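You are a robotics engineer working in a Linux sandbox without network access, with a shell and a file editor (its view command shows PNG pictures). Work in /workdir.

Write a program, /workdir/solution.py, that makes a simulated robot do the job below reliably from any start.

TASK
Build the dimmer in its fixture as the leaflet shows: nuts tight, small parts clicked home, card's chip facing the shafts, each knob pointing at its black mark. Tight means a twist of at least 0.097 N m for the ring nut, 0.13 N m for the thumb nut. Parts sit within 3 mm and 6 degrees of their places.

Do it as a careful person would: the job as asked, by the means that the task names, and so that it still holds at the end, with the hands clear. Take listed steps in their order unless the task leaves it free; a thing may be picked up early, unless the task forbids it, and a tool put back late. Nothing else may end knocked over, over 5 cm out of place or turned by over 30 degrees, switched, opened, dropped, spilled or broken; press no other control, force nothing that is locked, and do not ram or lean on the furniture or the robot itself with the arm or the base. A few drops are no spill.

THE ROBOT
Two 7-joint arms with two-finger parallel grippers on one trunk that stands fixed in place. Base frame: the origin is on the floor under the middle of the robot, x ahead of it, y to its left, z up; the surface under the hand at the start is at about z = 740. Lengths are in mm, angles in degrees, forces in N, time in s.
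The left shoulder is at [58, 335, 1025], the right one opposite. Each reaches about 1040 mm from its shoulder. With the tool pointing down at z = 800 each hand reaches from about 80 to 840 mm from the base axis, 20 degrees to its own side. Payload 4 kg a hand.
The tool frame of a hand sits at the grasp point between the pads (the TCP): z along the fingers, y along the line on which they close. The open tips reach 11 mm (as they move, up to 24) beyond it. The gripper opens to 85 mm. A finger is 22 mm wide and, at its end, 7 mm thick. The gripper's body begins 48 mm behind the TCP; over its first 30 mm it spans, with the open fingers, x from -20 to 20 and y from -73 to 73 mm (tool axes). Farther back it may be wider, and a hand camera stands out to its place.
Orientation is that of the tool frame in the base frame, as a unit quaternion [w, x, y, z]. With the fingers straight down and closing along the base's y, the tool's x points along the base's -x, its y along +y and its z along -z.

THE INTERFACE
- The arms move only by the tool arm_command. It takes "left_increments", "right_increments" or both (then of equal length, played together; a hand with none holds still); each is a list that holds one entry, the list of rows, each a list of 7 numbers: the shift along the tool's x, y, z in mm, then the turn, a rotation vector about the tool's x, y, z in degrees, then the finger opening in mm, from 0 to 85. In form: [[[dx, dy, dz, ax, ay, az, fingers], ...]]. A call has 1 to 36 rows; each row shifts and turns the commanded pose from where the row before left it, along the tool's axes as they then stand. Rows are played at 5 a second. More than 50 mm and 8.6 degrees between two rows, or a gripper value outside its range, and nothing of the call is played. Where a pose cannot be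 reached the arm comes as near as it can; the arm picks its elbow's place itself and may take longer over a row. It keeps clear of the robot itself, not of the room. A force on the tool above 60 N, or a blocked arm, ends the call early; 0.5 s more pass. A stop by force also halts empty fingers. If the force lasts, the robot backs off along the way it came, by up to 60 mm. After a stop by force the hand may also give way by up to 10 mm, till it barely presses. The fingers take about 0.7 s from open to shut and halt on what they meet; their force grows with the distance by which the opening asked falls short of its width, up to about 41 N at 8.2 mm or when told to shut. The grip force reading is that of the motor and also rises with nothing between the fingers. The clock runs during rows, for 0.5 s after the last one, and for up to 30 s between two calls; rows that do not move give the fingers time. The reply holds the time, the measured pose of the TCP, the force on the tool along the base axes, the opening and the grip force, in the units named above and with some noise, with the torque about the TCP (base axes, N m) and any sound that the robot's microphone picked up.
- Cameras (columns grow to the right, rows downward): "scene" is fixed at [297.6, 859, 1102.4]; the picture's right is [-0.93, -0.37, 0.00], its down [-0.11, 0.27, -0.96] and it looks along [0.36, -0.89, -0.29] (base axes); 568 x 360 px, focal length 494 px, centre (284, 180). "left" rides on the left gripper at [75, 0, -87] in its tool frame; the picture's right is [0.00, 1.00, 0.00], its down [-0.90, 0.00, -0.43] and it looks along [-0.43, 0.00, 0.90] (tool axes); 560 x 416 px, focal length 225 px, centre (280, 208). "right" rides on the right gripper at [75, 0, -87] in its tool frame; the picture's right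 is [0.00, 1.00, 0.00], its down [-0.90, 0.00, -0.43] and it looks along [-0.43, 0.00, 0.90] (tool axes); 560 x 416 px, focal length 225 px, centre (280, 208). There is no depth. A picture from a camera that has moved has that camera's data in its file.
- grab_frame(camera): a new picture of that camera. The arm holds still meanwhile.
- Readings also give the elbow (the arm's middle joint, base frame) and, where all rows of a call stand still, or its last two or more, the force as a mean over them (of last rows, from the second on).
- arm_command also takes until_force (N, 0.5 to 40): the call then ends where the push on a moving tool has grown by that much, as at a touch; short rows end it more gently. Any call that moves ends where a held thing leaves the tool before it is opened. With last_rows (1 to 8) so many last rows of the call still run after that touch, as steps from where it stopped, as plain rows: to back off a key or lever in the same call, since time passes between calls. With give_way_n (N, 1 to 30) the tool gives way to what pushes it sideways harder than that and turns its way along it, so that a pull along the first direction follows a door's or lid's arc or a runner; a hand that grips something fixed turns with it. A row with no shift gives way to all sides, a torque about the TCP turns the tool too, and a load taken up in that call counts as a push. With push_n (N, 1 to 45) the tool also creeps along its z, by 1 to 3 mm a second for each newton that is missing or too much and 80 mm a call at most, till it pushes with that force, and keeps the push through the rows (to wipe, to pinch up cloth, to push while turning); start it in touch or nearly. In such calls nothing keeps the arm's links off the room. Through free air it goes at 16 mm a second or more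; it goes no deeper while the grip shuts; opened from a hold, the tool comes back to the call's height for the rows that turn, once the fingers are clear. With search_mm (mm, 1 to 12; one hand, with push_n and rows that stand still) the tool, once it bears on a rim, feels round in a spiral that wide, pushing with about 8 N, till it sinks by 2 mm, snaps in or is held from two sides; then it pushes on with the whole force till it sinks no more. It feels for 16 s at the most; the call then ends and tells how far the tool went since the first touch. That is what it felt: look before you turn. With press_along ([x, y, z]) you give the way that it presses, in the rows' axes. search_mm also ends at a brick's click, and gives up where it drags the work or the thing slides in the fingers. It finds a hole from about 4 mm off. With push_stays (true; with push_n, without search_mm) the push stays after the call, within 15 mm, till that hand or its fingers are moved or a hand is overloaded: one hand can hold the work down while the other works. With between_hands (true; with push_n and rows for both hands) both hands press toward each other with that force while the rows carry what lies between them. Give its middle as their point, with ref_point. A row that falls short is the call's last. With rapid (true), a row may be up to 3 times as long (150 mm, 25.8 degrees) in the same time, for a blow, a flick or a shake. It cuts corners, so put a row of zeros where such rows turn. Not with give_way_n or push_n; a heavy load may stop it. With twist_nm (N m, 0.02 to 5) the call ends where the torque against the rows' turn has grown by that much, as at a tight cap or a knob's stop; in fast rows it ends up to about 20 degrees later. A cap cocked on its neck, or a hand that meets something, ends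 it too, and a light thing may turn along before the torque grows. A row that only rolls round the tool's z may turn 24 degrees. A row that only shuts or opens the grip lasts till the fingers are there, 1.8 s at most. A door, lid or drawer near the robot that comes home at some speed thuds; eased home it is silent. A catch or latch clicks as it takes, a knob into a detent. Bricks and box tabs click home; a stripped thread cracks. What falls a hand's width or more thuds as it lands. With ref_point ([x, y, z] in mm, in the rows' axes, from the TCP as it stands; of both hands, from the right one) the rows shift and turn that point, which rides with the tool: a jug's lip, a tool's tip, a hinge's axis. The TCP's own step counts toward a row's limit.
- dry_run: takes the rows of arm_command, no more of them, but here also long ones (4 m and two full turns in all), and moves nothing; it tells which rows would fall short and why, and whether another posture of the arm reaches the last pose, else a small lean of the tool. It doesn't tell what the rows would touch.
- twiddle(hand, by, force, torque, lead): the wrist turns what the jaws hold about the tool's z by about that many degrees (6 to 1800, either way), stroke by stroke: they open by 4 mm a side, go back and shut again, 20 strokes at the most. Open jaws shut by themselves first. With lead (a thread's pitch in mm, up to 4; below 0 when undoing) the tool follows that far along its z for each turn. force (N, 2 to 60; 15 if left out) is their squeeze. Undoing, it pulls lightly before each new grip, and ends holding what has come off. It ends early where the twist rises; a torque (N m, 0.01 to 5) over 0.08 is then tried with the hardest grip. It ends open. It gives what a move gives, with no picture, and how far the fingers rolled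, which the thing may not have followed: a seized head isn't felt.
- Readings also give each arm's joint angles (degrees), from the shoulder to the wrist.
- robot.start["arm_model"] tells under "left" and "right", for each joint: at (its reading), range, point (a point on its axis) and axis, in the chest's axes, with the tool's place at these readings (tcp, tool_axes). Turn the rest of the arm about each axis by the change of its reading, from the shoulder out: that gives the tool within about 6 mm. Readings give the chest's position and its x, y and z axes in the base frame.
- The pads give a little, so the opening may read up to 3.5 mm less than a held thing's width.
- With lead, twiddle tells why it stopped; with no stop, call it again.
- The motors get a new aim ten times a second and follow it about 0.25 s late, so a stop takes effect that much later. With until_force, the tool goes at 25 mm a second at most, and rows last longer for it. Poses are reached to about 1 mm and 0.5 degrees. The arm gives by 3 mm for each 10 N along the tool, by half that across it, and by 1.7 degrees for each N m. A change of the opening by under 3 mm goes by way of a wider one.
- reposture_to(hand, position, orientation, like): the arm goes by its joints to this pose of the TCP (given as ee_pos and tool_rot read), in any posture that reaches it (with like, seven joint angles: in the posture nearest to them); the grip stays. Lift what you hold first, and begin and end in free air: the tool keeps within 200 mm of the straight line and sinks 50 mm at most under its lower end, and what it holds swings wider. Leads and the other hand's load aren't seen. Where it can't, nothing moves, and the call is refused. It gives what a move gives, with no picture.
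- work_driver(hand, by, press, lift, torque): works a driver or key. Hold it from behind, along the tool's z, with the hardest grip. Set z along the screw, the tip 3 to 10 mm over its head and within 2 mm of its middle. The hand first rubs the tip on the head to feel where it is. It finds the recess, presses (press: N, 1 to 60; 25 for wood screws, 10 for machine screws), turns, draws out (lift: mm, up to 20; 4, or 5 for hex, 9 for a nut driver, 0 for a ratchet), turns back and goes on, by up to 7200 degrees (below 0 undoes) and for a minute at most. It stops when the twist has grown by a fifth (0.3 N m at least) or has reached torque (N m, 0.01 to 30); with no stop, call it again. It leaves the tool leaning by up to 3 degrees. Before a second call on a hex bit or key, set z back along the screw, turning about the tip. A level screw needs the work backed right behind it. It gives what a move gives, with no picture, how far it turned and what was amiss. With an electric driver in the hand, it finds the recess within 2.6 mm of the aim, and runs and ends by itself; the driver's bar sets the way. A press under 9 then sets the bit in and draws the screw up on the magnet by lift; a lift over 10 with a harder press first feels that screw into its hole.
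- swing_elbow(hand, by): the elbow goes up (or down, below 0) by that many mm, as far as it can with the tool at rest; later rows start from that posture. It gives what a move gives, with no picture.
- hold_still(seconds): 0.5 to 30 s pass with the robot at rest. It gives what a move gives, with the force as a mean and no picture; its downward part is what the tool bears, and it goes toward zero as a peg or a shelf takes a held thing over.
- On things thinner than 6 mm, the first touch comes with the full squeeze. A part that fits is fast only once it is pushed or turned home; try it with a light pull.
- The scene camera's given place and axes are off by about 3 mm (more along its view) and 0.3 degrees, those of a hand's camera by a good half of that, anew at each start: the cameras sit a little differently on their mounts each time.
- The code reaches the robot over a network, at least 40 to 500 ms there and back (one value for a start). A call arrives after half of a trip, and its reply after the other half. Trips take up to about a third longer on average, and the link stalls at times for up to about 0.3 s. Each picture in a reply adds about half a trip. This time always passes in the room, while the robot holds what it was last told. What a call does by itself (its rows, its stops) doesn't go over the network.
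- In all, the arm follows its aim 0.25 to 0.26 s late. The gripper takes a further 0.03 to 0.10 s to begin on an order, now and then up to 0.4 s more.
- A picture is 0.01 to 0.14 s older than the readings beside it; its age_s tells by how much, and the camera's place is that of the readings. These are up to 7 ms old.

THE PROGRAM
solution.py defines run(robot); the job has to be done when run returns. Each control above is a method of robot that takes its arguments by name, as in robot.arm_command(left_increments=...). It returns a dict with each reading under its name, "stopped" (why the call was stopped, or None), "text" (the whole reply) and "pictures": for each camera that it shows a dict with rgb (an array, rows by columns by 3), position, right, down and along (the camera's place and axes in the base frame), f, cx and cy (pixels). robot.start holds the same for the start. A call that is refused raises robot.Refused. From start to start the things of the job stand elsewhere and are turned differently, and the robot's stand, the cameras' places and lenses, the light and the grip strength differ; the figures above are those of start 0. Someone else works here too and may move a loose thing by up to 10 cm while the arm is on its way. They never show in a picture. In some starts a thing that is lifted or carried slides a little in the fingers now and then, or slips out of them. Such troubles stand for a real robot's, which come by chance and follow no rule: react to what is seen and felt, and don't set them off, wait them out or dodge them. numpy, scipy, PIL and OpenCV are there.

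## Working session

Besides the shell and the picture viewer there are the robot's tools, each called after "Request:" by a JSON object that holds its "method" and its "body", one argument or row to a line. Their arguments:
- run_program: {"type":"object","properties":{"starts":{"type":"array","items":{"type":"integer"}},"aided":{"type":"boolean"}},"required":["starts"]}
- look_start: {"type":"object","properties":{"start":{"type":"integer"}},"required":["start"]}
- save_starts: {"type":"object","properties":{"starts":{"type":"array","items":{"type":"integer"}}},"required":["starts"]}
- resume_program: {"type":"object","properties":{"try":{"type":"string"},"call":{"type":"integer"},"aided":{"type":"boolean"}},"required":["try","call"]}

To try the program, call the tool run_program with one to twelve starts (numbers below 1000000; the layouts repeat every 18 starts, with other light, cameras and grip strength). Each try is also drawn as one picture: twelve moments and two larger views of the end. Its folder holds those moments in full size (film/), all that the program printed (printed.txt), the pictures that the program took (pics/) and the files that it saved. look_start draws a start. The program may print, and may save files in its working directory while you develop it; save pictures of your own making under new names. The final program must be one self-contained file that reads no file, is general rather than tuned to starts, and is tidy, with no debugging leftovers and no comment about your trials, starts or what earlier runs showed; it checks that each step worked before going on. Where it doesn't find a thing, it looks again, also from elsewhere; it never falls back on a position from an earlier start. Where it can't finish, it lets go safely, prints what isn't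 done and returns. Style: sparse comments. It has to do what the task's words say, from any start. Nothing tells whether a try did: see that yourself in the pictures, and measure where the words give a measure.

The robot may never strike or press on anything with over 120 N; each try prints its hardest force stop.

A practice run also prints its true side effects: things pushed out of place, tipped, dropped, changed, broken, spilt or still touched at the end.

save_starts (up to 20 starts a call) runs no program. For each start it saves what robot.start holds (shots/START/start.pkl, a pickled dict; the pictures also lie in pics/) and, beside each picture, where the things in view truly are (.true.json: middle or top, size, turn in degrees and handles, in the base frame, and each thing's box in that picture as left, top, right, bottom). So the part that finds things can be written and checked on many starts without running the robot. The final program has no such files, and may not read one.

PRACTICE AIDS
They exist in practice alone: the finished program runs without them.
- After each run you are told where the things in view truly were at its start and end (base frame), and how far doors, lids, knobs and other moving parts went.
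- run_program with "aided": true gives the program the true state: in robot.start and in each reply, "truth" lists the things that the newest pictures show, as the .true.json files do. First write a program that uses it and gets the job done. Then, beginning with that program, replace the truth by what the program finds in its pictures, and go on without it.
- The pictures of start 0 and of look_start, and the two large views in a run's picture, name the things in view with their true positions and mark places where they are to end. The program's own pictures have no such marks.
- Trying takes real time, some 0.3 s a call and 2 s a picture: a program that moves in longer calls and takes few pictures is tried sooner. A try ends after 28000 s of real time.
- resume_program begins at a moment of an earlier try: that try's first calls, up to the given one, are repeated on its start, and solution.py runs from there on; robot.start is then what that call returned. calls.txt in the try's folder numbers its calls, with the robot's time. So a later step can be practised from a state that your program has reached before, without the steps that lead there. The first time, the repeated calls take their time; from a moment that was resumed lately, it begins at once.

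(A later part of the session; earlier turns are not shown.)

```bash
cd /workdir && cat src/a_core.py src/b_shapes.py
```

```text
"""Builds the four-channel dimmer in its fixture. Lengths in mm, angles in degrees, forces in N."""
import dataclasses
import functools
import itertools

import cv2
import numpy as np
from scipy.spatial.transform import Rotation

X, Y, Z = np.eye(3)
FLIP = np.diag([-1.0, 1.0, -1.0])


class Trouble(Exception):
    """A step did not work."""


# ---------------------------------------------------------------- geometry

def rot(v):
    return cv2.Rodrigues(np.radians(np.asarray(v, float)))[0]


def rotvec(R):
    return Rotation.from_matrix(R[:3, :3]).as_rotvec(degrees=True)


def pose(p=(0, 0, 0), R=np.eye(3)):
    T = np.eye(4)
    T[:3, :3], T[:3, 3] = R, p
    return T


def flat(x, y, z, yaw=0.0):
    return pose((x, y, z), rot(Z * yaw))


def inv(T):
    return pose(-T[:3, :3].T @ T[:3, 3], T[:3, :3].T)


def apply(T, P):
    return np.asarray(P, float) @ T[:3, :3].T + T[:3, 3]


def shifted(T, d):
    return pose(T[:3, 3] + d, T[:3, :3])


def apart(A, B):
    return np.linalg.norm(A[:2, 3] - B[:2, 3])


def unit(v):
    return v / (np.sqrt((v * v).sum(-1, keepdims=True)) + 1e-9)


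def wrap(a):
    return (a + 180) % 360 - 180


def heading(v):
    return np.degrees(np.arctan2(v[1], v[0]))


def around(angles):
    a = np.radians(angles)
    return np.stack([np.cos(a), np.sin(a), 0 * a], -1)


def lattice(*ticks):
    return np.array(list(itertools.product(*ticks)), float)


def cross(a, b):
    return a[..., [1, 2, 0]] * b[..., [2, 0, 1]] - a[..., [2, 0, 1]] * b[..., [1, 2, 0]]


def between(a, b):
    return np.degrees(np.arccos(np.clip(unit(a) @ unit(b), -1, 1)))


def swing(a, b):
    """The shortest rotation vector that takes direction a to b."""
    return unit(cross(a, b)) * between(a, b)


def downward(p, yaw=0.0, lean=0.0, toward=0.0):
    """A tool pose with the fingers down, their tips leaning in the direction toward."""
    return pose(p, rot(rot(Z * toward) @ -Y * lean) @ rot(Z * yaw) @ FLIP)


def tip_depth(opening):
    """How far the finger tips reach beyond the TCP."""
    return np.sqrt(57.1 ** 2 - (opening / 2 - 4.9) ** 2) - 32.4


# ---------------------------------------------------------------- arms

UPPER_ARM, FOREARM, HAND = 420.8, 314.4, 309.5
REACH = 729.0
GIVE = 0.8  # mm for each N that the tool presses down with


def cut_short(reply):
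    return reply["stopped"] or "out of reach" in reply["text"]


class Arm:
    def __init__(self, robot, name):
        self.robot, self.name = robot, name
        self.side = 1 if name == "left" else -1
        chest = np.array(robot.start["chest position"], float)
        joints = np.array(robot.start["arm_model"][name]["point"], float)
        self.shoulder = chest + [joints[0, 0], joints[0, 1], joints[1, 2]]
        self.fingers, self.fixture, self.load, self.held, self.sounds = 85.0, None, None, 0.0, ""
        self.read(robot.start)
        self.aim, self.cramped = self.now, False
        self.eye = Eye(robot.start["pictures"][name], self.now)

    def read(self, reply):
        w, x, y, z = reply[self.name + "_tool_rot"]
        self.now = pose(reply[self.name + "_ee_pos"], Rotation.from_quat([x, y, z, w]).as_matrix())
        self.joints = reply[self.name + "_joint angles"]
        self.width = reply[self.name + "_width"]
        self.force = np.array(reply[self.name + "_force"], float)
        self.sounds += str(reply.get("heard") or "")
        self.reply = reply
        return reply

    @property
    def at(self):
        return self.now[:3, 3]

    def bearing(self, p):
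        return heading(p - self.shoulder)

    def stretch(self, T):
        return np.linalg.norm(T[:3, 3] - HAND * T[:3, 2] - self.shoulder)

    def wrist_angles(self, T):
        """The wrist's bend, the hand's roll (0 in mid range), and whether the wrist has to flip over to get there."""
        span = T[:3, 3] - HAND * T[:3, 2] - self.shoulder
        d, along = np.linalg.norm(span), unit(span)
        a = min((UPPER_ARM ** 2 - FOREARM ** 2 + d * d) / (2 * d), UPPER_ARM)
        up = rot(along * -12 * self.side) @ unit(Z - along * along[2])
        forearm = unit(span - a * along - np.sqrt(UPPER_ARM ** 2 - a * a) * up)
        across = unit(cross(cross(along, up), forearm))
        inward, aside = -across @ T[:3, 2], cross(forearm, across) @ T[:3, 2]
        return between(forearm, T[:3, 2]), heading(T[:3, :3].T @ forearm), inward < 0.25 and abs(aside) < 0.42

    def reaches(self, T, limit=REACH):
        if not 330 < self.stretch(T) <= limit:
            return False
        bend, roll, flipped = self.wrist_angles(T)
        return 18 < bend < 110 and abs(roll) < 163 and not flipped

    def eased(self, T, limit=REACH - 4):
        """T, leaned just enough to be within reach."""
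        axis = rot(Z * self.bearing(T[:3, 3])) @ -Y
        for lean in range(60):
            out = pose(T[:3, 3], rot(axis * lean) @ T[:3, :3])
            if self.stretch(out) <= limit:
                break
        return out

    def over(self, p, yaw, opening):
        """The most upright pose that has the finger tips at p."""
        R = self.eased(downward(p + Z * tip_depth(opening), yaw), REACH)[:3, :3]
        return pose(p - R[:, 2] * tip_depth(opening), R)

    def split(self, T, winding=0.0):
        """T's orientation as a lean and a yaw, the yaw counted along the roll joint's range."""
        lean = swing(-Z, T[:3, 2])
        yaw = heading((rot(-lean) @ T[:3, :3] @ FLIP)[:, 0])
        middle = self.bearing(T[:3, 3]) + 180 + winding + wrap(self.wrist_angles(T)[1] - winding)
        return lean, middle + wrap(yaw - middle)

    def path(self, targets, speed):
        """Poses a row apart along straight lines through the targets, from the commanded pose."""
        path = [self.aim]
        lean1, yaw1 = self.split(self.aim, -self.side * self.joints[6])
        for T in targets:
            lean0, yaw0, (lean1, yaw1) = lean1, yaw1, self.split(T)
            if np.linalg.norm(rotvec(inv(path[-1]) @ T)) < 20 and apart(T, path[-1]) < 35:
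                yaw1 = yaw0 + wrap(yaw1 - yaw0)
            turn = np.hypot(np.linalg.norm(lean1 - lean0), yaw1 - yaw0)
            start = path[-1][:3, 3]
            n = int(np.ceil(max(np.linalg.norm(T[:3, 3] - start) / speed, turn / 7.5, 0.1) - 1e-3))
            for s in np.arange(1, n + 1) / n:
                R = rot(lean0 + s * (lean1 - lean0)) @ rot(Z * (yaw0 + s * (yaw1 - yaw0))) @ FLIP
                path.append(pose(start + s * (T[:3, 3] - start), R))
        return path

    def rows(self, targets, fingers=None, speed=45.0, rest=0):
        self.fingers = self.fingers if fingers is None else float(np.clip(fingers, 0, 85))
        path = self.path(targets, speed)
        steps = [inv(a) @ b for a, b in zip(path, path[1:])]
        return [[*map(float, T[:3, 3]), *map(float, rotvec(T)), self.fingers] for T in steps] + [self.still()] * rest

    def still(self):
        return [0.0] * 6 + [self.fingers]

    def follow(self, rows, reply, pushing=False):
        """Keeps track of the commanded pose, which the tool misses by a little each time."""
        self.read(reply)
        for row in rows:
            self.aim = self.aim @ pose(row[:3], rot(row[3:6]))
        miss = inv(self.aim) @ self.now
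        far, turn = self.error(self.aim)
        self.cramped |= f"{self.name} hand out of reach" in reply["text"] and far + turn > 6 or self.joints[5] < -30
        if "on the row's line" in reply["text"] and any(rows[0][:3]):
            way = unit(np.array(rows[0][:3]))
            self.aim = self.aim @ pose(way * (way @ miss[:3, 3]))
        elif cut_short(reply) or "now the measured" in reply["text"]:
            self.aim = self.now
        elif pushing:
            self.aim = shifted(self.now, -Z * GIVE * self.force[2])
        elif np.linalg.norm(self.force) < 3 and not any(rows[-1][:6]):
            share = 0.35 if far < 2 and turn < 1 else 0.8
            self.aim = self.aim @ pose(share * miss[:3, 3], rot(share * rotvec(miss)))

    def play(self, rows, **options):
        for i in range(0, len(rows), 36):
            reply = self.robot.arm_command(**{self.name + "_increments": [rows[i:i + 36]]}, **options)
            self.follow(rows[i:i + 36], reply, "push_n" in options)
            if cut_short(reply):
                break
        return self.reply

    def go(self, *targets, fingers=None, speed=45.0, rest=0, **options):
        return self.play(self.rows(targets, fingers, speed, rest), **options)

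    def error(self, T):
        return np.linalg.norm(T[:3, 3] - self.at), np.linalg.norm(rotvec(inv(self.now) @ T))

    def settle(self, T, within=0.8, tries=3, **options):
        """Goes to T and corrects what the tool misses it by."""
        for _ in range(tries):
            self.go(T, rest=3, **options)
            far, turn = self.error(T)
            if self.reply["stopped"] or (far < within and turn < 0.8):
                break

    def go_home(self):
        """Rises, and takes the posture that the arm had at the start."""
        position, orientation, like = (self.robot.start[f"{self.name}_{key}"]
                                       for key in ("ee_pos", "tool_rot", "joint angles"))
        self.go(self.eased(shifted(self.aim, Z * (position[2] - self.at[2]))), speed=20, rest=2)
        self.cramped = False
        self.read(self.robot.reposture_to(hand=self.name, position=position, orientation=orientation, like=like))
        self.aim = self.now

    def grip(self, fingers):
        self.fingers = float(fingers)
        return self.play([self.still()] * 2)

    def look(self):
        picture = self.robot.grab_frame(camera=self.name)["pictures"][self.name]
        self.eye.mounts = self.eye.mounts[-14:] + [inv(self.now) @ camera_pose(picture)]
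        return View(self.eye, picture, self.width)


def together(moves, rest=0):
    """Plays the rows of both arms at once; moves maps each arm to its rows."""
    n = max(map(len, moves.values())) + rest
    for i in range(0, n, 36):
        piece = {arm: (rows + [arm.still()] * n)[i:min(i + 36, n)] for arm, rows in moves.items()}
        reply = next(iter(moves)).robot.arm_command(**{arm.name + "_increments": [piece[arm]] for arm in moves})
        for arm in moves:
            arm.follow(piece[arm], reply)
        if cut_short(reply):
            break
    return reply


# ---------------------------------------------------------------- shapes

class Shape:
    """Edges to look for, and the boxes and upright cylinders that hide them or stand in the way."""

    def __init__(self, step=2.0):
        self.step = step
        self.points, self.tangents, self.radii = np.zeros((0, 3)), np.zeros((0, 3)), np.zeros(0)
        self.boxes, self.cylinders = np.zeros((0, 6)), np.zeros((0, 5))

    def edge(self, points, tangents, radius=0.0):
        self.points = np.vstack([self.points, points])
        self.tangents = np.vstack([self.tangents, np.broadcast_to(tangents, points.shape)])
        self.radii = np.append(self.radii, np.broadcast_to(radius, len(points)))
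        return self

    def line(self, a, b, radius=0.0):
        a, b = np.array(a, float), np.array(b, float)
        n = int(np.clip(np.linalg.norm(b - a) / self.step - 1, 1, 24))
        return self.edge(np.linspace(a, b, n + 2)[1:-1], unit(b - a), radius)

    def rod(self, a, b, radius):
        return self.line(a, b, radius).line(a, b, -radius)

    def shoulder(self, z, r, rounding):
        out = around(np.arange(24) * 15)
        return self.edge(Z * z + r * out, cross(Z, out), rounding).edge(Z * z + r * out, cross(Z, out), -rounding)

    def frame(self, x, y, hx, hy, z):
        for s in (-1, 1):
            self.line((x + s * hx, y - hy, z), (x + s * hx, y + hy, z))
            self.line((x - hx, y + s * hy, z), (x + hx, y + s * hy, z))
        return self

    def circle(self, x, y, z, r, span=180):
        n = int(max(8, np.radians(2 * span) * r / self.step))
        out = around(span * ((2 * np.arange(n) + 1) / n - 1))
        return self.edge((x, y, z) + r * out, cross(Z, out))

    def box(self, x, y, hx, hy, z0, z1, edges="top"):
        self.boxes = np.vstack([self.boxes, [x, y, (z0 + z1) / 2, hx, hy, (z1 - z0) / 2]])
        if "top" in edges:
            self.frame(x, y, hx, hy, z1)
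        if "foot" in edges:
            self.frame(x, y, hx, hy, z0)
        if "sides" in edges:
            for a, b in itertools.product((-hx, hx), (-hy, hy)):
                self.line((x + a, y + b, z0), (x + a, y + b, z1))
        return self

    def cylinder(self, x, y, r, z0, z1, edges="top sides"):
        self.cylinders = np.vstack([self.cylinders, [x, y, (z0 + z1) / 2, r, (z1 - z0) / 2]])
        if "top" in edges:
            self.circle(x, y, z1, r)
        if "foot" in edges:
            self.circle(x, y, z0, r)
        if "sides" in edges:
            self.rod((x, y, z0), (x, y, z1), r)
        return self

    def outline(self, eye):
        """The edge points, those of round sides moved out to where the eye sees them."""
        return self.points + unit(cross(self.tangents, self.points - eye)) * self.radii[:, None]

    def hides(self, eye, P, margin=-0.35):
        D = eye - P
        D = np.where(abs(D) < 1e-6, 1e-6, D)[:, None]
        off = self.boxes[:, :3] - P[:, None]
        half = np.maximum(self.boxes[:, 3:] + margin, 0.05)
        a, b = (off - half) / D, (off + half) / D
        hit = (np.maximum(np.minimum(a, b).max(2), 0) < np.minimum(np.maximum(a, b).min(2), 1)).any(1)
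        off = self.cylinders[:, :3] - P[:, None]
        r, half = self.cylinders[:, 3] + margin, self.cylinders[:, 4] + margin
        dd, od = (D[..., :2] ** 2).sum(2), (off * D)[..., :2].sum(2)
        chord = np.sqrt(np.maximum(od * od - dd * ((off[..., :2] ** 2).sum(2) - r * r), 0))
        a, b = (off[..., 2] - half) / D[..., 2], (off[..., 2] + half) / D[..., 2]
        enter = np.maximum(np.maximum((od - chord) / dd, np.minimum(a, b)), 0)
        return hit | (enter < np.minimum((od + chord) / dd, np.maximum(a, b))).any(1)

    def distance(self, P):
        """From each point to the nearest solid; below 0 inside."""
        out = abs(P[:, None] - self.boxes[:, :3]) - self.boxes[:, 3:]
        off = P[:, None] - self.cylinders[:, :3]
        rim = np.stack([np.hypot(off[..., 0], off[..., 1]), abs(off[..., 2])], 2) - self.cylinders[:, 3:]
        return np.hstack([np.linalg.norm(np.maximum(d, 0), axis=2) + np.minimum(d.max(2), 0)
                          for d in (out, rim)]).min(1)

    def solids(self):
        """For each solid, points along its rims and corners."""
        found = []
        for x, y, z, hx, hy, hz in self.boxes:
            rims = Shape(3.0).box(x, y, hx, hy, z - hz, z + hz, "top foot sides")
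            found.append(np.vstack([rims.points, (x, y, z) + CORNERS * (hx, hy, hz)]))
        for x, y, z, r, hz in self.cylinders:
            found.append(Shape(3.0).cylinder(x, y, r, z - hz, z + hz, "top foot").points)
        return found

    def skin(self):
        return np.vstack(self.solids)

    def bounds(self):
        return self.skin.min(0), self.skin.max(0)

    def radius(self):
        return np.linalg.norm(self.skin[:, :2], axis=1).max()


CORNERS = lattice((-1, 1), (-1, 1), (-1, 1))


@functools.lru_cache(maxsize=None)
def gripper(opening):
    """The hand in its tool frame."""
    shape, half, tip = Shape(), opening / 2, tip_depth(opening)
    for s in (-1, 1):
        shape.box(0, s * (half + 3.5), 11, 3.5, tip - 38, tip, "")
        shape.box(0, s * (half + 9.5), 7.5, 3, tip - 46, tip - 7.5, "")
        shape.box(0, s * (half + 7.5), 13.5, 6.5, tip - 60, tip - 40, "")
        shape.box(0, s * (half + 23), 13.5, 9, tip - 60, tip - 45, "")
    shape.box(0, 0, 20, 52 + half / 2, -80, tip - 60, "")
    return shape.box(0, 0, 42, 60, -200, -78, "").box(70, 0, 28, 25, -120, -97, "")


CHANNELS = {"red": 60.0, "yellow": 20.0, "green": -20.0, "blue": -60.0}
SHAFT_X, LENS_X, STUD_Y = -10.0, 18.0, 100.0
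PINS = ((17, 78), (-17, 78), (17, -70), (-17, -78))


def fixture_shape():
    shape = Shape(5.0).box(0, 0, 49.5, 144.3, 0, 6).box(0, 0, 37.7, 123.5, 6, 12).box(0, 0, 28.8, 114.6, 12, 14)
    for x, y in itertools.product((-40, 40), (-135, 135)):
        shape.circle(x, y, 7.4, 3)
    for x, y in PINS:
        shape.cylinder(x, y, 3.4, 14, 20).cylinder(x, y, 1.6, 20, 27, "")
    for y in (-STUD_Y, STUD_Y):
        shape.cylinder(0, y, 4.25, 14, 42).cylinder(0, y, 2.0, 42, 57, "")
    return shape


def board_shape():
    shape = Shape(3.5).box(0, 0, 24, 85, 0, 1.6)
    for x, y in PINS:
        shape.circle(x, y, 1.6, 2)
    for y in CHANNELS.values():
        shape.box(SHAFT_X, y, 8.3, 8.3, 1.6, 13, "").cylinder(SHAFT_X, y, 8.25, 13, 21.8, "top")
        shape.cylinder(SHAFT_X, y, 3.8, 21.8, 35.5, "sides").cylinder(SHAFT_X, y, 3, 35.5, 49)
    shape.box(13, 40, 10.3, 12.5, 1.6, 8.5).box(13, 0, 3.8, 15, 1.6, 8.4).frame(13, 0, 1.5, 12.8, 8.4)
    return shape.box(13, -28, 6, 3, 1.6, 9, "").box(13, -52, 6, 3, 1.6, 9, "")


def cover_shape():
    shape = Shape(4.0).box(0, 0, 29, 113, 0, 30, "top foot sides")
    for y in CHANNELS.values():
        shape.circle(SHAFT_X, y, 30, 4.2).circle(SHAFT_X, y, 30, 11.75, 125).circle(SHAFT_X, y, 30, 13.8, 125)
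        shape.circle(LENS_X, y, 30, 3.9).circle(LENS_X, y, 30, 6.6).circle(LENS_X, y, 30, 8.9)
    return shape.circle(0, STUD_Y, 30, 3).circle(0, -STUD_Y, 30, 3)


def tray_shape():
    shape = Shape(3.0).box(0, 0, 45, 90, 0, 4).box(25, 45, 3.8, 15, 4, 11)
    for y in (-67.5, -22.5, 22.5, 67.5):
        shape.cylinder(-25, y, 7.2, 4, 9.5, "top").circle(-25, y, 9.5, 4.1)
    return shape.box(25, -33, 6, 3, 4, 15, "").box(25, -57, 6, 3, 4, 15, "")


FIXTURE, BOARD, COVER, TRAY = fixture_shape(), board_shape(), cover_shape(), tray_shape()
RELAY = Shape().box(0, 0, 7.5, 9.5, 3, 18, "top foot sides").box(0, 0, 0.1, 0.1, 0, 3, "")
CARD = Shape().box(0, 0, 0.8, 12, 0, 19, "top sides").box(-1.8, 0, 1, 6, 9, 17, "")
FUSE = Shape().box(0, 0, 2.2, 16, -2.2, 2.2, "").rod((0, -16, 0), (0, 16, 0), 3)
THUMB_NUT = Shape().cylinder(0, 0, 8.7, 4, 12, "top foot sides").cylinder(0, 0, 5, 0, 4, "").circle(0, 0, 12, 2.7)
RING_NUT = Shape(1.5).cylinder(0, 0, 7.3, 0, 9, "top foot sides").circle(0, 0, 9, 4.1)
LENS = Shape(1.5).cylinder(0, 0, 3.6, 0, 6, "sides").circle(0, 0, 0, 3.3).cylinder(0, 0, 5.85, 6, 15, "foot sides")
LENS.shoulder(15.4, 3.1, 2.5).cylinder(0, 0, 4.7, 15, 17.8, "")
DOME = Shape().cylinder(0, 0, 5.7, 14.9, 15).cylinder(0, 0, 4.7, 15, 17.8)
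KNOB = Shape().cylinder(0, 0, 10.1, 0, 17, "foot sides").cylinder(0, 0, 9.4, 17, 18, "top")
```

```bash
cd /workdir && cat src/c_vision.py src/d_plan.py
```

```text
# ---------------------------------------------------------------- pictures

HUES = {"red": (-28, 35, 0.25), "orange": (-62, -28, 0.25), "yellow": (-108, -62, 0.14), "green": (-168, -108, 0.2),
        "blue": (95, 138, 0.3), "bench": (138, 185, 0.16)}
LABEL = {name: k for k, name in enumerate(["other", "pale", "dark", "hidden", *HUES])}


def coloured(labels, colours):
    return np.isin(labels, [LABEL[name] for name in colours])


def camera_pose(picture):
    u, _, vt = np.linalg.svd(np.stack([picture["right"], picture["down"], picture["along"]], 1))
    return pose(picture["position"], u @ vt)


class Eye:
    """A hand's camera: its given mount, and how it truly sits and magnifies."""

    def __init__(self, picture, tool):
        self.mounts = [inv(tool) @ camera_pose(picture)]
        self.errors = np.zeros(7)

    @property
    def mount(self):
        turns = [rotvec(inv(self.mounts[0]) @ T) for T in self.mounts]
        return pose(np.median([T[:3, 3] for T in self.mounts], 0), self.mounts[0][:3, :3] @ rot(np.median(turns, 0)))


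class View:
    def __init__(self, eye, picture, opening=None):
        self.eye, self.rgb, self.opening, self.on_hand = eye, picture["rgb"], opening, opening is not None
        self.given, self.given_f = camera_pose(picture), picture["f"]
        self.centre = np.array([picture["cx"], picture["cy"]]) - 0.5
        self.tool = self.given @ inv(eye.mount)
        self.size = np.array(self.rgb.shape[1::-1])

    @property
    def camera(self):
        return self.given @ pose(self.eye.errors[:3], rot(self.eye.errors[3:6]))

    @property
    def f(self):
        return self.given_f * (1 + self.eye.errors[6] / 100)

    def smooth(self):
        return cv2.GaussianBlur(self.rgb.astype(np.float32), (0, 0), 0.6)

    def edges(self):
        """For eight directions, how clearly (0 to 255) an edge runs across it at each pixel."""
        gx, gy = (cv2.Sobel(self.smooth, cv2.CV_32F, k, 1 - k, scale=1 / 8) for k in (1, 0))
        xx, xy, yy = (gx * gx).sum(2), (gx * gy).sum(2), (gy * gy).sum(2)
        steep = [np.sqrt(np.maximum(xx * c * c + xy * 2 * c * s + yy * s * s, 0))
                 for c, s in around(np.arange(8) * 22.5)[:, :2].astype(np.float32)]
        return np.stack([cv2.GaussianBlur(255 * np.maximum(steep[k] - steep[k - 4], 0) / (steep[k] + 8), (0, 0), 0.8)
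                         .astype(np.uint8) for k in range(8)])

    def labels(self):
        """The colour class of each pixel, with the light's cast taken from the blue bench."""
        r, g, b = cv2.split(np.log(self.smooth + 8))
        red, blue = r - g, b - g
        bench = (abs(red + 0.37) < 0.13) & (abs(blue - 0.21) < 0.1) & (g > 4.2)
        if bench.sum() > 3000:
            red, blue = red - 0.35 - np.median(red[bench]), blue + 0.21 - np.median(blue[bench])
        hue, strength = np.degrees(np.arctan2(blue, red)), np.hypot(red, blue)
        labels = np.where(strength < 0.14, LABEL["pale"], 0).astype(np.uint8)
        for name, (low, high, least) in HUES.items():
            labels[((hue - low) % 360 < high - low) & (strength > least)] = LABEL[name]
        labels[(labels == LABEL["bench"]) & (blue > 0.37)] = LABEL["blue"]
        labels[self.smooth.max(2) < np.where(coloured(labels, ("red", "green", "blue")), 20, 42)] = LABEL["dark"]
        for box in gripper(round(self.opening)).boxes[:-2] if self.on_hand else ():
            corners = self.project(apply(self.tool, box[:3] + CORNERS * (box[3:] + 0.5)))
            cv2.fillConvexPoly(labels, cv2.convexHull(np.rint(corners).astype(np.int32)), LABEL["hidden"])
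        return labels

    def holes(self):
        """Small dark spots with light all round them."""
        light = self.smooth.max(2)
        round_ = cv2.getStructuringElement(cv2.MORPH_ELLIPSE, (21, 21))
        return (light < 0.5 * cv2.morphologyEx(light, cv2.MORPH_CLOSE, round_)) & (self.labels != LABEL["hidden"])

    def glints(self):
        """The pixels at and beside small bright spots."""
        above = cv2.morphologyEx(self.smooth.min(2), cv2.MORPH_TOPHAT, np.ones((7, 7), np.uint8))
        return cv2.dilate(above, None) > 45

    def project(self, P):
        Q = apply(inv(self.camera), P)
        return self.centre + self.f * Q[..., :2] / np.maximum(Q[..., 2:], 1)

    def colour(self, P):
        u = self.project(P).astype(np.float32)
        return cv2.remap(self.smooth, u.reshape(1, -1, 2), None, cv2.INTER_LINEAR).reshape(P.shape)

    def meets(self, pixels, z):
        """Where the rays through these pixels reach the height z."""
        q = (np.asarray(pixels, float) - self.centre) / self.f
        rays = np.concatenate([q, np.ones(q.shape[:-1] + (1,))], -1) @ self.camera[:3, :3].T
        return self.camera[:3, 3] + rays * (z - self.camera[2, 3]) / np.minimum(rays[..., 2:], -1e-3)

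    def shows(self, P, others=(), margin=0.7):
        """Which points lie in the picture, hidden neither by the hand nor by the other things."""
        u, eye = self.project(P), self.camera[:3, 3]
        ok = ((u > 4) & (u < self.size - 5)).all(1)
        hand = [(gripper(round(self.opening)), self.tool, margin)] if self.on_hand else []
        for shape, T, grown in hand + [(*other, -0.35) for other in others]:
            ok &= ~shape.hides(apply(inv(T), eye), apply(inv(T), P), grown)
        return ok

    def pixels(self, P, others=()):
        """The rows and columns of those points that are in sight."""
        return tuple(np.rint(self.project(P[self.shows(P, others)])).astype(int).T[::-1])

    def visible(self, shape, T, others=()):
        """The shape's edge points in sight, their pixels and the edges' normals in the picture."""
        P = apply(T, shape.outline(apply(inv(T), self.camera[:3, 3])))
        ok = self.shows(P, [(shape, T), *others])
        P, u = P[ok], self.project(P[ok])
        along = unit(self.project(P + 0.1 * shape.tangents[ok] @ T[:3, :3].T) - u)
        return P, u, along[:, ::-1] * (-1, 1)

    def match(self, shape, T, reach, others=()):
        """For each edge point: how it moves the edge in the picture, how far off the found edge is, its weight."""
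        P, u, normal = self.visible(shape, T, others)
        if not len(P):
            return P, P, np.zeros(0), np.zeros(0)
        s = np.arange(-reach - 1, reach + 1.01, 0.25)
        profile = 0
        for k in (-1, 0, 1):
            q = ((u + k * normal[:, ::-1] * (1, -1))[:, None] + s[:, None] * normal[:, None]).astype(np.float32)
            profile = profile + cv2.remap(self.smooth, q[..., 0], q[..., 1], cv2.INTER_CUBIC,
                                          borderMode=cv2.BORDER_REPLICATE) / 3
        steep, s = np.linalg.norm(profile[:, 4:] - profile[:, :-4], axis=2), s[3:-3]
        a, b, c = steep[:, :-2], steep[:, 1:-1], steep[:, 2:]
        score = b * ((b >= a) & (b > c)) * np.exp(-0.85 * (s / reach) ** 2)
        best = np.arange(len(P)), score.argmax(1)
        off = s[best[1]] + 0.125 * (a - c)[best] / np.minimum((a - 2 * b + c)[best], -1e-6)
        weight = np.clip((b[best] - 3) / 17, 0, 1) * (score[best] > 0)
        slope = np.stack([((self.project(P + 0.01 * axis) - u) * normal).sum(1) * 100 for axis in (X, Y, Z)], 1)
        return P, slope, np.clip(off, -reach, reach), weight


def motion_rows(frame, P, slope):
    """How shifts and turns in this frame move the edges."""
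    P, slope = apply(inv(frame), P), slope @ frame[:3, :3]
    return np.hstack([slope, np.radians(cross(P, slope))])


def robust_step(J, off, weight, x, loose, reach):
    prior, step = 0.25 / (np.asarray(loose, float) + 1e-4) ** 2, np.zeros(len(x))
    for k in range(8):
        w = weight / (1 + ((J @ step - off) / (reach * (0.6 if k < 2 else 0.25))) ** 2)
        step = np.linalg.solve(J.T @ (J * w[:, None]) + np.diag(prior), J.T @ (w * off) - prior * x)
    return step


def support(shape, T, views, others=()):
    """The share of the edge points in sight that lie on an edge, and their number."""
    found = [view.match(shape, T, 2.0, others)[2:] for view in views]
    off, weight = map(np.concatenate, zip(*found))
    return (np.minimum(3 * weight, 1) * np.exp(-off ** 2)).sum() / (len(off) + len(shape.points) / 16), len(off)


STANDING = (20, 20, 0, 0, 0, 20)


def fit(shape, T, views, loose=STANDING, reaches=(3, 2.5, 2, 1.5, 1.5), frame=None, others=(), start=None):
    """Moves the shape onto the pictures' edges; loose tells how freely it may shift and turn in the frame."""
    frame = T if frame is None else frame
    first = np.eye(4) if start is None else inv(frame) @ start @ inv(T) @ frame
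    x = np.concatenate([first[:3, 3], rotvec(first)])
    for reach in reaches:
        moved = frame @ pose(x[:3], rot(x[3:]))
        P, slope, off, weight = map(np.concatenate, zip(*[view.match(shape, moved @ inv(frame) @ T, reach, others)
                                                          for view in views]))
        x += robust_step(motion_rows(pose(moved[:3, 3], frame[:3, :3]), P, slope), off, weight, x, loose, reach)
    return frame @ pose(x[:3], rot(x[3:])) @ inv(frame) @ T


def grid(span, step):
    ticks = np.arange(-int(span / step), int(span / step) + 1) * step
    return lattice(ticks, ticks, [0])


def sweep(shape, poses, shifts, views, others=()):
    """The shifted pose whose edges the pictures show best, and its score."""
    best = -1.0, poses[0]
    for T in poses:
        total, count = np.zeros(len(shifts)), 4
        for view in views:
            P, _, normal = view.visible(shape, T, others)
            thin = len(P) // 250 + 1
            u = np.rint(view.project(P[::thin] + shifts[:, None])).astype(int).clip(0, view.size - 1)
            way = np.rint(heading(normal[::thin].T) / 22.5).astype(int) % 8
            total += view.edges[way, u[..., 1], u[..., 0]].sum(1) * (thin / 255)
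            count += len(P)
        if total.max() / count > best[0]:
            best = total.max() / count, shifted(T, shifts[total.argmax()])
    return best[1], best[0]


def turned(T, angles):
    return [pose(T[:3, 3], rot(Z * a) @ T[:3, :3]) for a in angles]


def calibrate(eye, T, views, others=()):
    """Finds the camera's errors and the fixture's pose together, from views on all sides of it."""
    first, x = T, np.concatenate([np.zeros(6), eye.errors])
    loose = (10, 10, 3, 0.05, 0.05, 3, 2, 2, 2, 0.4, 0.4, 0.4, 1)
    for reach in (5, 4, 3, 3, 2, 2, 1.5, 1.5, 1.5):
        rows = []
        for view in views:
            P, slope, off, weight = view.match(FIXTURE, T, reach, others)
            Q = apply(inv(view.camera), P)
            zoom = ((slope @ view.camera[:3, :2]) * Q[:, :2]).sum(1) / 100
            rows.append((np.column_stack([motion_rows(T, P, slope), -motion_rows(view.camera, P, slope), zoom]),
                         off, weight))
        x += robust_step(*map(np.concatenate, zip(*rows)), x, loose, reach)
        T, eye.errors = first @ pose(x[:3], rot(x[3:6])), x[6:].copy()
    return T


# ---------------------------------------------------------------- parts and grips

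@dataclasses.dataclass(eq=False)
class Grip:
    """The tool's pose in a part's frame, and the part's width there."""
    tool: np.ndarray
    width: float
    cost: float


def grips(places, width, bite, floor, yaws, lean=40, cost=0.0):
    """Grips whose finger tips reach down to bite at the part's axis, and nowhere under floor."""
    found = []
    for (x, y), yaw, pitch in itertools.product(places, yaws, range(-lean, lean + 1, 5)):
        R = rot(Z * yaw) @ FLIP @ rot(Y * pitch)
        along = np.clip((bite + 1 - floor) / (abs(R[2, 0]) + 1e-6), 5, 11)
        tip = np.array([x, y, max(bite, floor + along * abs(R[2, 0]))]) + (11 - along) * np.sign(R[2, 0]) * R[:, 0]
        found.append(Grip(pose(tip - tip_depth(width) * R[:, 2], R), width, cost + abs(pitch) / 5))
    return found


def clearance(P, others, enough=8.0):
    """The least distance from the points to these things, up to enough."""
    least = enough
    for shape, T in others:
        Q = apply(inv(T), P)
        Q = Q[((Q > shape.bounds[0] - enough) & (Q < shape.bounds[1] + enough)).all(1)]
        if len(Q):
            least = min(least, shape.distance(Q).min())
    return least


def room(shape, T, others, enough=8.0):
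    """The least distance between a shape and these things, up to enough."""
    near = [(other, U) for other, U in others
            if np.linalg.norm(T[:2, 3] - U[:2, 3]) < other.radius + shape.radius + enough]
    if not near:
        return enough
    theirs = np.vstack([apply(U, other.skin) for other, U in near])
    return min(clearance(apply(T, shape.skin), near, enough), clearance(theirs, [(shape, T)], enough))


@dataclasses.dataclass(eq=False)
class Kind:
    """A sort of part. It looks the same after a turn by period (0 if round); face is the piece that shows its colours.

    falls lists the ways in which it can lie, as (tilt, turn about its own axis); stub is how much of its lower end
    a hand may hold while the other hand takes it. marks tell one side from another: points and their colours,
    which for bare metal are none.
    """
    name: str
    shape: Shape
    colours: tuple
    period: int = 0
    grips: list = ()
    falls: tuple = ()
    stub: float = 0.0
    face: Shape = None
    bore: float = 0.0
    marks: tuple = ()

    @property
    def large(self):
        return self.shape.radius > 50

    def rests(self):
        """Its poses on a floor, upright first."""
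        found = []
        for tilt, turn in ((0, 0), *self.falls):
            R = rot(Y * tilt) @ rot(Z * turn)
            P = self.shape.skin @ R.T
            found.append(pose((-(P[:, 0].min() + P[:, 0].max()) / 2 * (tilt > 0), 0, -P[:, 2].min()), R))
        return found

    def at_rest(self, T, floor):
        """The part as it comes to lie when it is let go in the pose T."""
        fall = int(np.argmax([rest[2, :3] @ T[2, :3] for rest in self.rests]))
        ground = T @ inv(self.rests[fall])
        return Thing(self, flat(*ground[:2, 3], floor, heading(ground[:3, 0])) @ self.rests[fall], fall=fall)


@dataclasses.dataclass(eq=False)
class Thing:
    kind: Kind
    pose: np.ndarray
    score: float = 1.0
    fall: int = 0

    def __iter__(self):
        return iter((self.kind.shape, self.pose))

    @property
    def at(self):
        return self.pose[:3, 3]

    @property
    def rest(self):
        return self.kind.rests[self.fall]

    @property
    def ground(self):
        """The level frame on the floor under it."""
        return self.pose @ inv(self.rest)

    @property
    def lies(self):
        return self.rest[2, 2] < 0.5

    @property
    def inverted(self):
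        return self.rest[2, 2] < -0.5

    def turn_over(self):
        """Swaps the ends of a part that stands or lies on its side."""
        self.fall = self.fall if self.lies else 1 + self.kind.falls.index(OVER)
        self.pose = self.pose @ pose(Z * self.kind.shape.bounds[1][2], rot(X * 180))


ROUND, AXIS = range(0, 360, 15), [(0, 0)]
SIDE, OVER = (90, 0), (180, 0)
fixture_kind = Kind("fixture", FIXTURE, ("orange",), 180)
tray_kind = Kind("tray", TRAY, ("pale",), 360)
board_kind = Kind("board", BOARD, ("green",), 360, [
    grip for y in CHANNELS.values() for yaw in ROUND if abs(wrap(2 * yaw)) >= 90
    for grip in grips([(SHAFT_X, y)], 16.5, 13.5, 13.5, [yaw], cost=abs(y) / 10 + 2 - abs(wrap(2 * yaw)) / 90)])
cover_kind = Kind("cover", COVER, ("pale",), 360, [
    grip for y in range(-40, 41, 20) for grip in grips([(0, y)], 58, 8, 4, (90, 270), cost=abs(y) / 3)])
relay_kind = Kind("relay", RELAY, ("blue",), 180, [
    grip for x, width, yaw, cost in ((0, 19, 0, 0), (-5, 19, 0, 2.5), (5, 19, 0, 2.5), (0, 15, 90, 2))
    for up in (0, 2) for grip in grips([(x, 0)], width, 10.5 + up, 9.5 + up, (yaw, yaw + 180), cost=cost + up)],
    (SIDE, (90, 90), OVER), 7, marks=((lattice((-5, 5), (-7, 7), [1]), ()),))
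card_kind = Kind("card", CARD, ("red",), 360, [
    grip for bite in (11, 13) for grip in grips([(-1, 0)], 3.6, bite, bite - 1, (90, 270), cost=bite - 11)],
    (SIDE, (90, 180)), 7, marks=((lattice((-0.9, 0.9), range(-9, 10, 2), [3]), ("yellow", "orange")),
                                 (lattice([-2.9], range(-4, 5, 2), (12, 14)), ("dark", "pale", "other")),
                                 (lattice([0.9], range(-4, 5, 2), (12, 14)), ("red",))))
fuse_kind = Kind("fuse", FUSE, ("pale", "other"), 180, [
    grip for x in (0, -5, 5) for grip in grips([(x, 0)], 32, -2.2, -3.2, (0, 180), 40 - 6 * abs(x), abs(x) / 2)])
thumb_kind = Kind("thumb nut", THUMB_NUT, ("yellow", "orange"), 0, grips(AXIS, 17.6, 4.5, 1, ROUND),
                  ((47, 0), SIDE, OVER), bore=2.6)
ring_kind = Kind("ring nut", RING_NUT, ("pale", "dark"), 0, grips(AXIS, 14.6, 2, 1, ROUND), (SIDE, OVER),
                 face=Shape().cylinder(0, 0, 7.3, 8.8, 9), bore=3.7)
lens_kinds = {colour: Kind(colour + " lens", LENS, (colour,), 0, grips(AXIS, 12, 7.4, 6.8, ROUND, 35), (SIDE, OVER),
                           4.5, DOME) for colour in CHANNELS}
knob_kinds = {colour: Kind(colour + " knob", KNOB, (colour,), 0, grips(AXIS, 20.4, 6, 1.5, ROUND), (SIDE, OVER))
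              for colour in CHANNELS}
NUTS = (thumb_kind, ring_kind)
SMALL = [relay_kind, *NUTS, *lens_kinds.values(), *knob_kinds.values()]
SPARE, RELEASE = 9.0, 4.5


def on_floor(thing, choices):
    return [Grip(inv(thing.rest) @ grip.tool, grip.width, grip.cost) for grip in choices]


def tip_height(thing):
    """How near the floor the finger tips go to pick up a fallen part; for the thin card they touch it."""
    return -1.0 if thing.kind is card_kind else 1.0


def rough_grips(thing):
    """For moving a part to a better place."""
    kind = thing.kind
    if thing.lies:
        length, width, _ = np.ptp(apply(thing.rest, kind.shape.skin), axis=0)
        low = tip_height(thing)
        across, along = grips(AXIS, width, low, low, (0, 180)), grips(AXIS, length, low, low, (90, 270), cost=3)
        return on_floor(thing, across + along)
    if kind.shape is LENS:
        return grips(AXIS, 12, 4, 1, ROUND, 45)
    if kind is relay_kind:
        return grips(AXIS, 19, 6, 2, (0, 180), 45) + grips(AXIS, 15, 6, 2, (90, 270), 45)
    if kind is not cover_kind:
        return kind.grips
    found = []
    for y, roll in itertools.product(range(-100, 101, 25), (0, -3, 3, -6, 6, -10, 10, -15, 15)):
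        for grip in grips([(0, y)], 58, 3, 2, (90, 270), 65, abs(y) / 10 + abs(roll) * 1.3):
            tip = apply(grip.tool, Z * tip_depth(58))
            rolled = pose(tip + Z * abs(roll) * 0.68, rot(Y * roll)) @ pose(-tip) @ grip.tool
            found.append(Grip(rolled, grip.width, grip.cost))
    return found


def stub_grips(thing):
    """Grips on the lower end of a part on its side, which leave its top free for the other hand."""
    kind, rest, low = thing.kind, thing.rest, tip_height(thing)
    width = np.ptp(apply(rest, kind.shape.skin[kind.shape.skin[:, 2] <= kind.stub])[:, 1])
    return on_floor(thing, grips([apply(rest, Z * (kind.stub - 11))[:2]], width, low, low, (0, 180), 0))


def corner_grips(thing):
    """Leaning grips with a corner of the finger tips, from which the hand can swing over to the other side."""
    width = np.ptp(apply(thing.rest, thing.kind.shape.skin)[:, 1])
    leaning = [grip for grip in grips(AXIS, width, 3, 1, (0, 180), 35) if between(grip.tool[:3, 2], -Z) > 22]
    return on_floor(thing, leaning)


def high_grips(kind, hold):
    """Grips that stay above the stub in the other hand; those that shut the same way as that hand come first."""
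    found = []
    for grip in kind.grips:
        if kind is card_kind or grip.cost == 0:
            low = apply(grip.tool, gripper(round(grip.width)).boxes[0, :3] + CORNERS * (11, 0, 19))[:, 2].min()
            across = 1 - abs(grip.tool[:3, 1] @ hold.tool[:3, 1])
            tool = shifted(grip.tool, Z * max(kind.stub + 2.4 - low, 0))
            found.append(Grip(tool, grip.width, grip.cost + 3 * across))
    return found


def posture_cost(arm, tool, opening, others):
    """How awkward it is to work at this pose, and to come down to it."""
    inward, hand = -arm.side * (tool[1, 3] - arm.fixture[1, 3]), gripper(round(opening))
    if inward > 220 or not arm.reaches(tool) or apply(tool, hand.skin)[:, 2].min() < arm.fixture[2, 3] - 1.5:
        return np.inf
    gap = room(hand, tool, others, 5.0)
    return ((5 - gap) ** 2 / 2 + 30 * (gap < 0.3) + max(inward, 0) / 100 + max(arm.stretch(tool) - 715, 0) / 10
            + (max(abs(arm.wrist_angles(tool)[1]) - 100, 0) / 30) ** 2)


@dataclasses.dataclass
class Plan:
    """Who grips a part how, and where it goes; then is the other hand's share."""
    cost: float = 60.0
    arm: Arm = None
    grip: Grip = None
    goal: np.ndarray = None
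    then: "Plan" = None


def choose(arms, choices, T, goals, here, there):
    """The cheapest plan for taking a part from T to one of the goals."""
    best, known = Plan(), {}
    for grip, arm in itertools.product(sorted(choices, key=lambda grip: grip.cost), arms):
        if grip.cost >= best.cost:
            break
        cost = grip.cost + posture_cost(arm, T @ grip.tool, grip.width + SPARE, here)
        if cost < best.cost:
            yaw = arm.split(T @ grip.tool)[1]
            for goal, tool in zip(goals, np.array(goals) @ grip.tool):
                key = arm, (tool.round(1) + 0).tobytes()
                if key not in known:
                    known[key] = posture_cost(arm, tool, grip.width + RELEASE, there), arm.split(tool)[1]
                total = cost + known[key][0] + abs(known[key][1] - yaw) / 200
                if total < best.cost:
                    best = Plan(total, arm, grip, goal)
    return best
```

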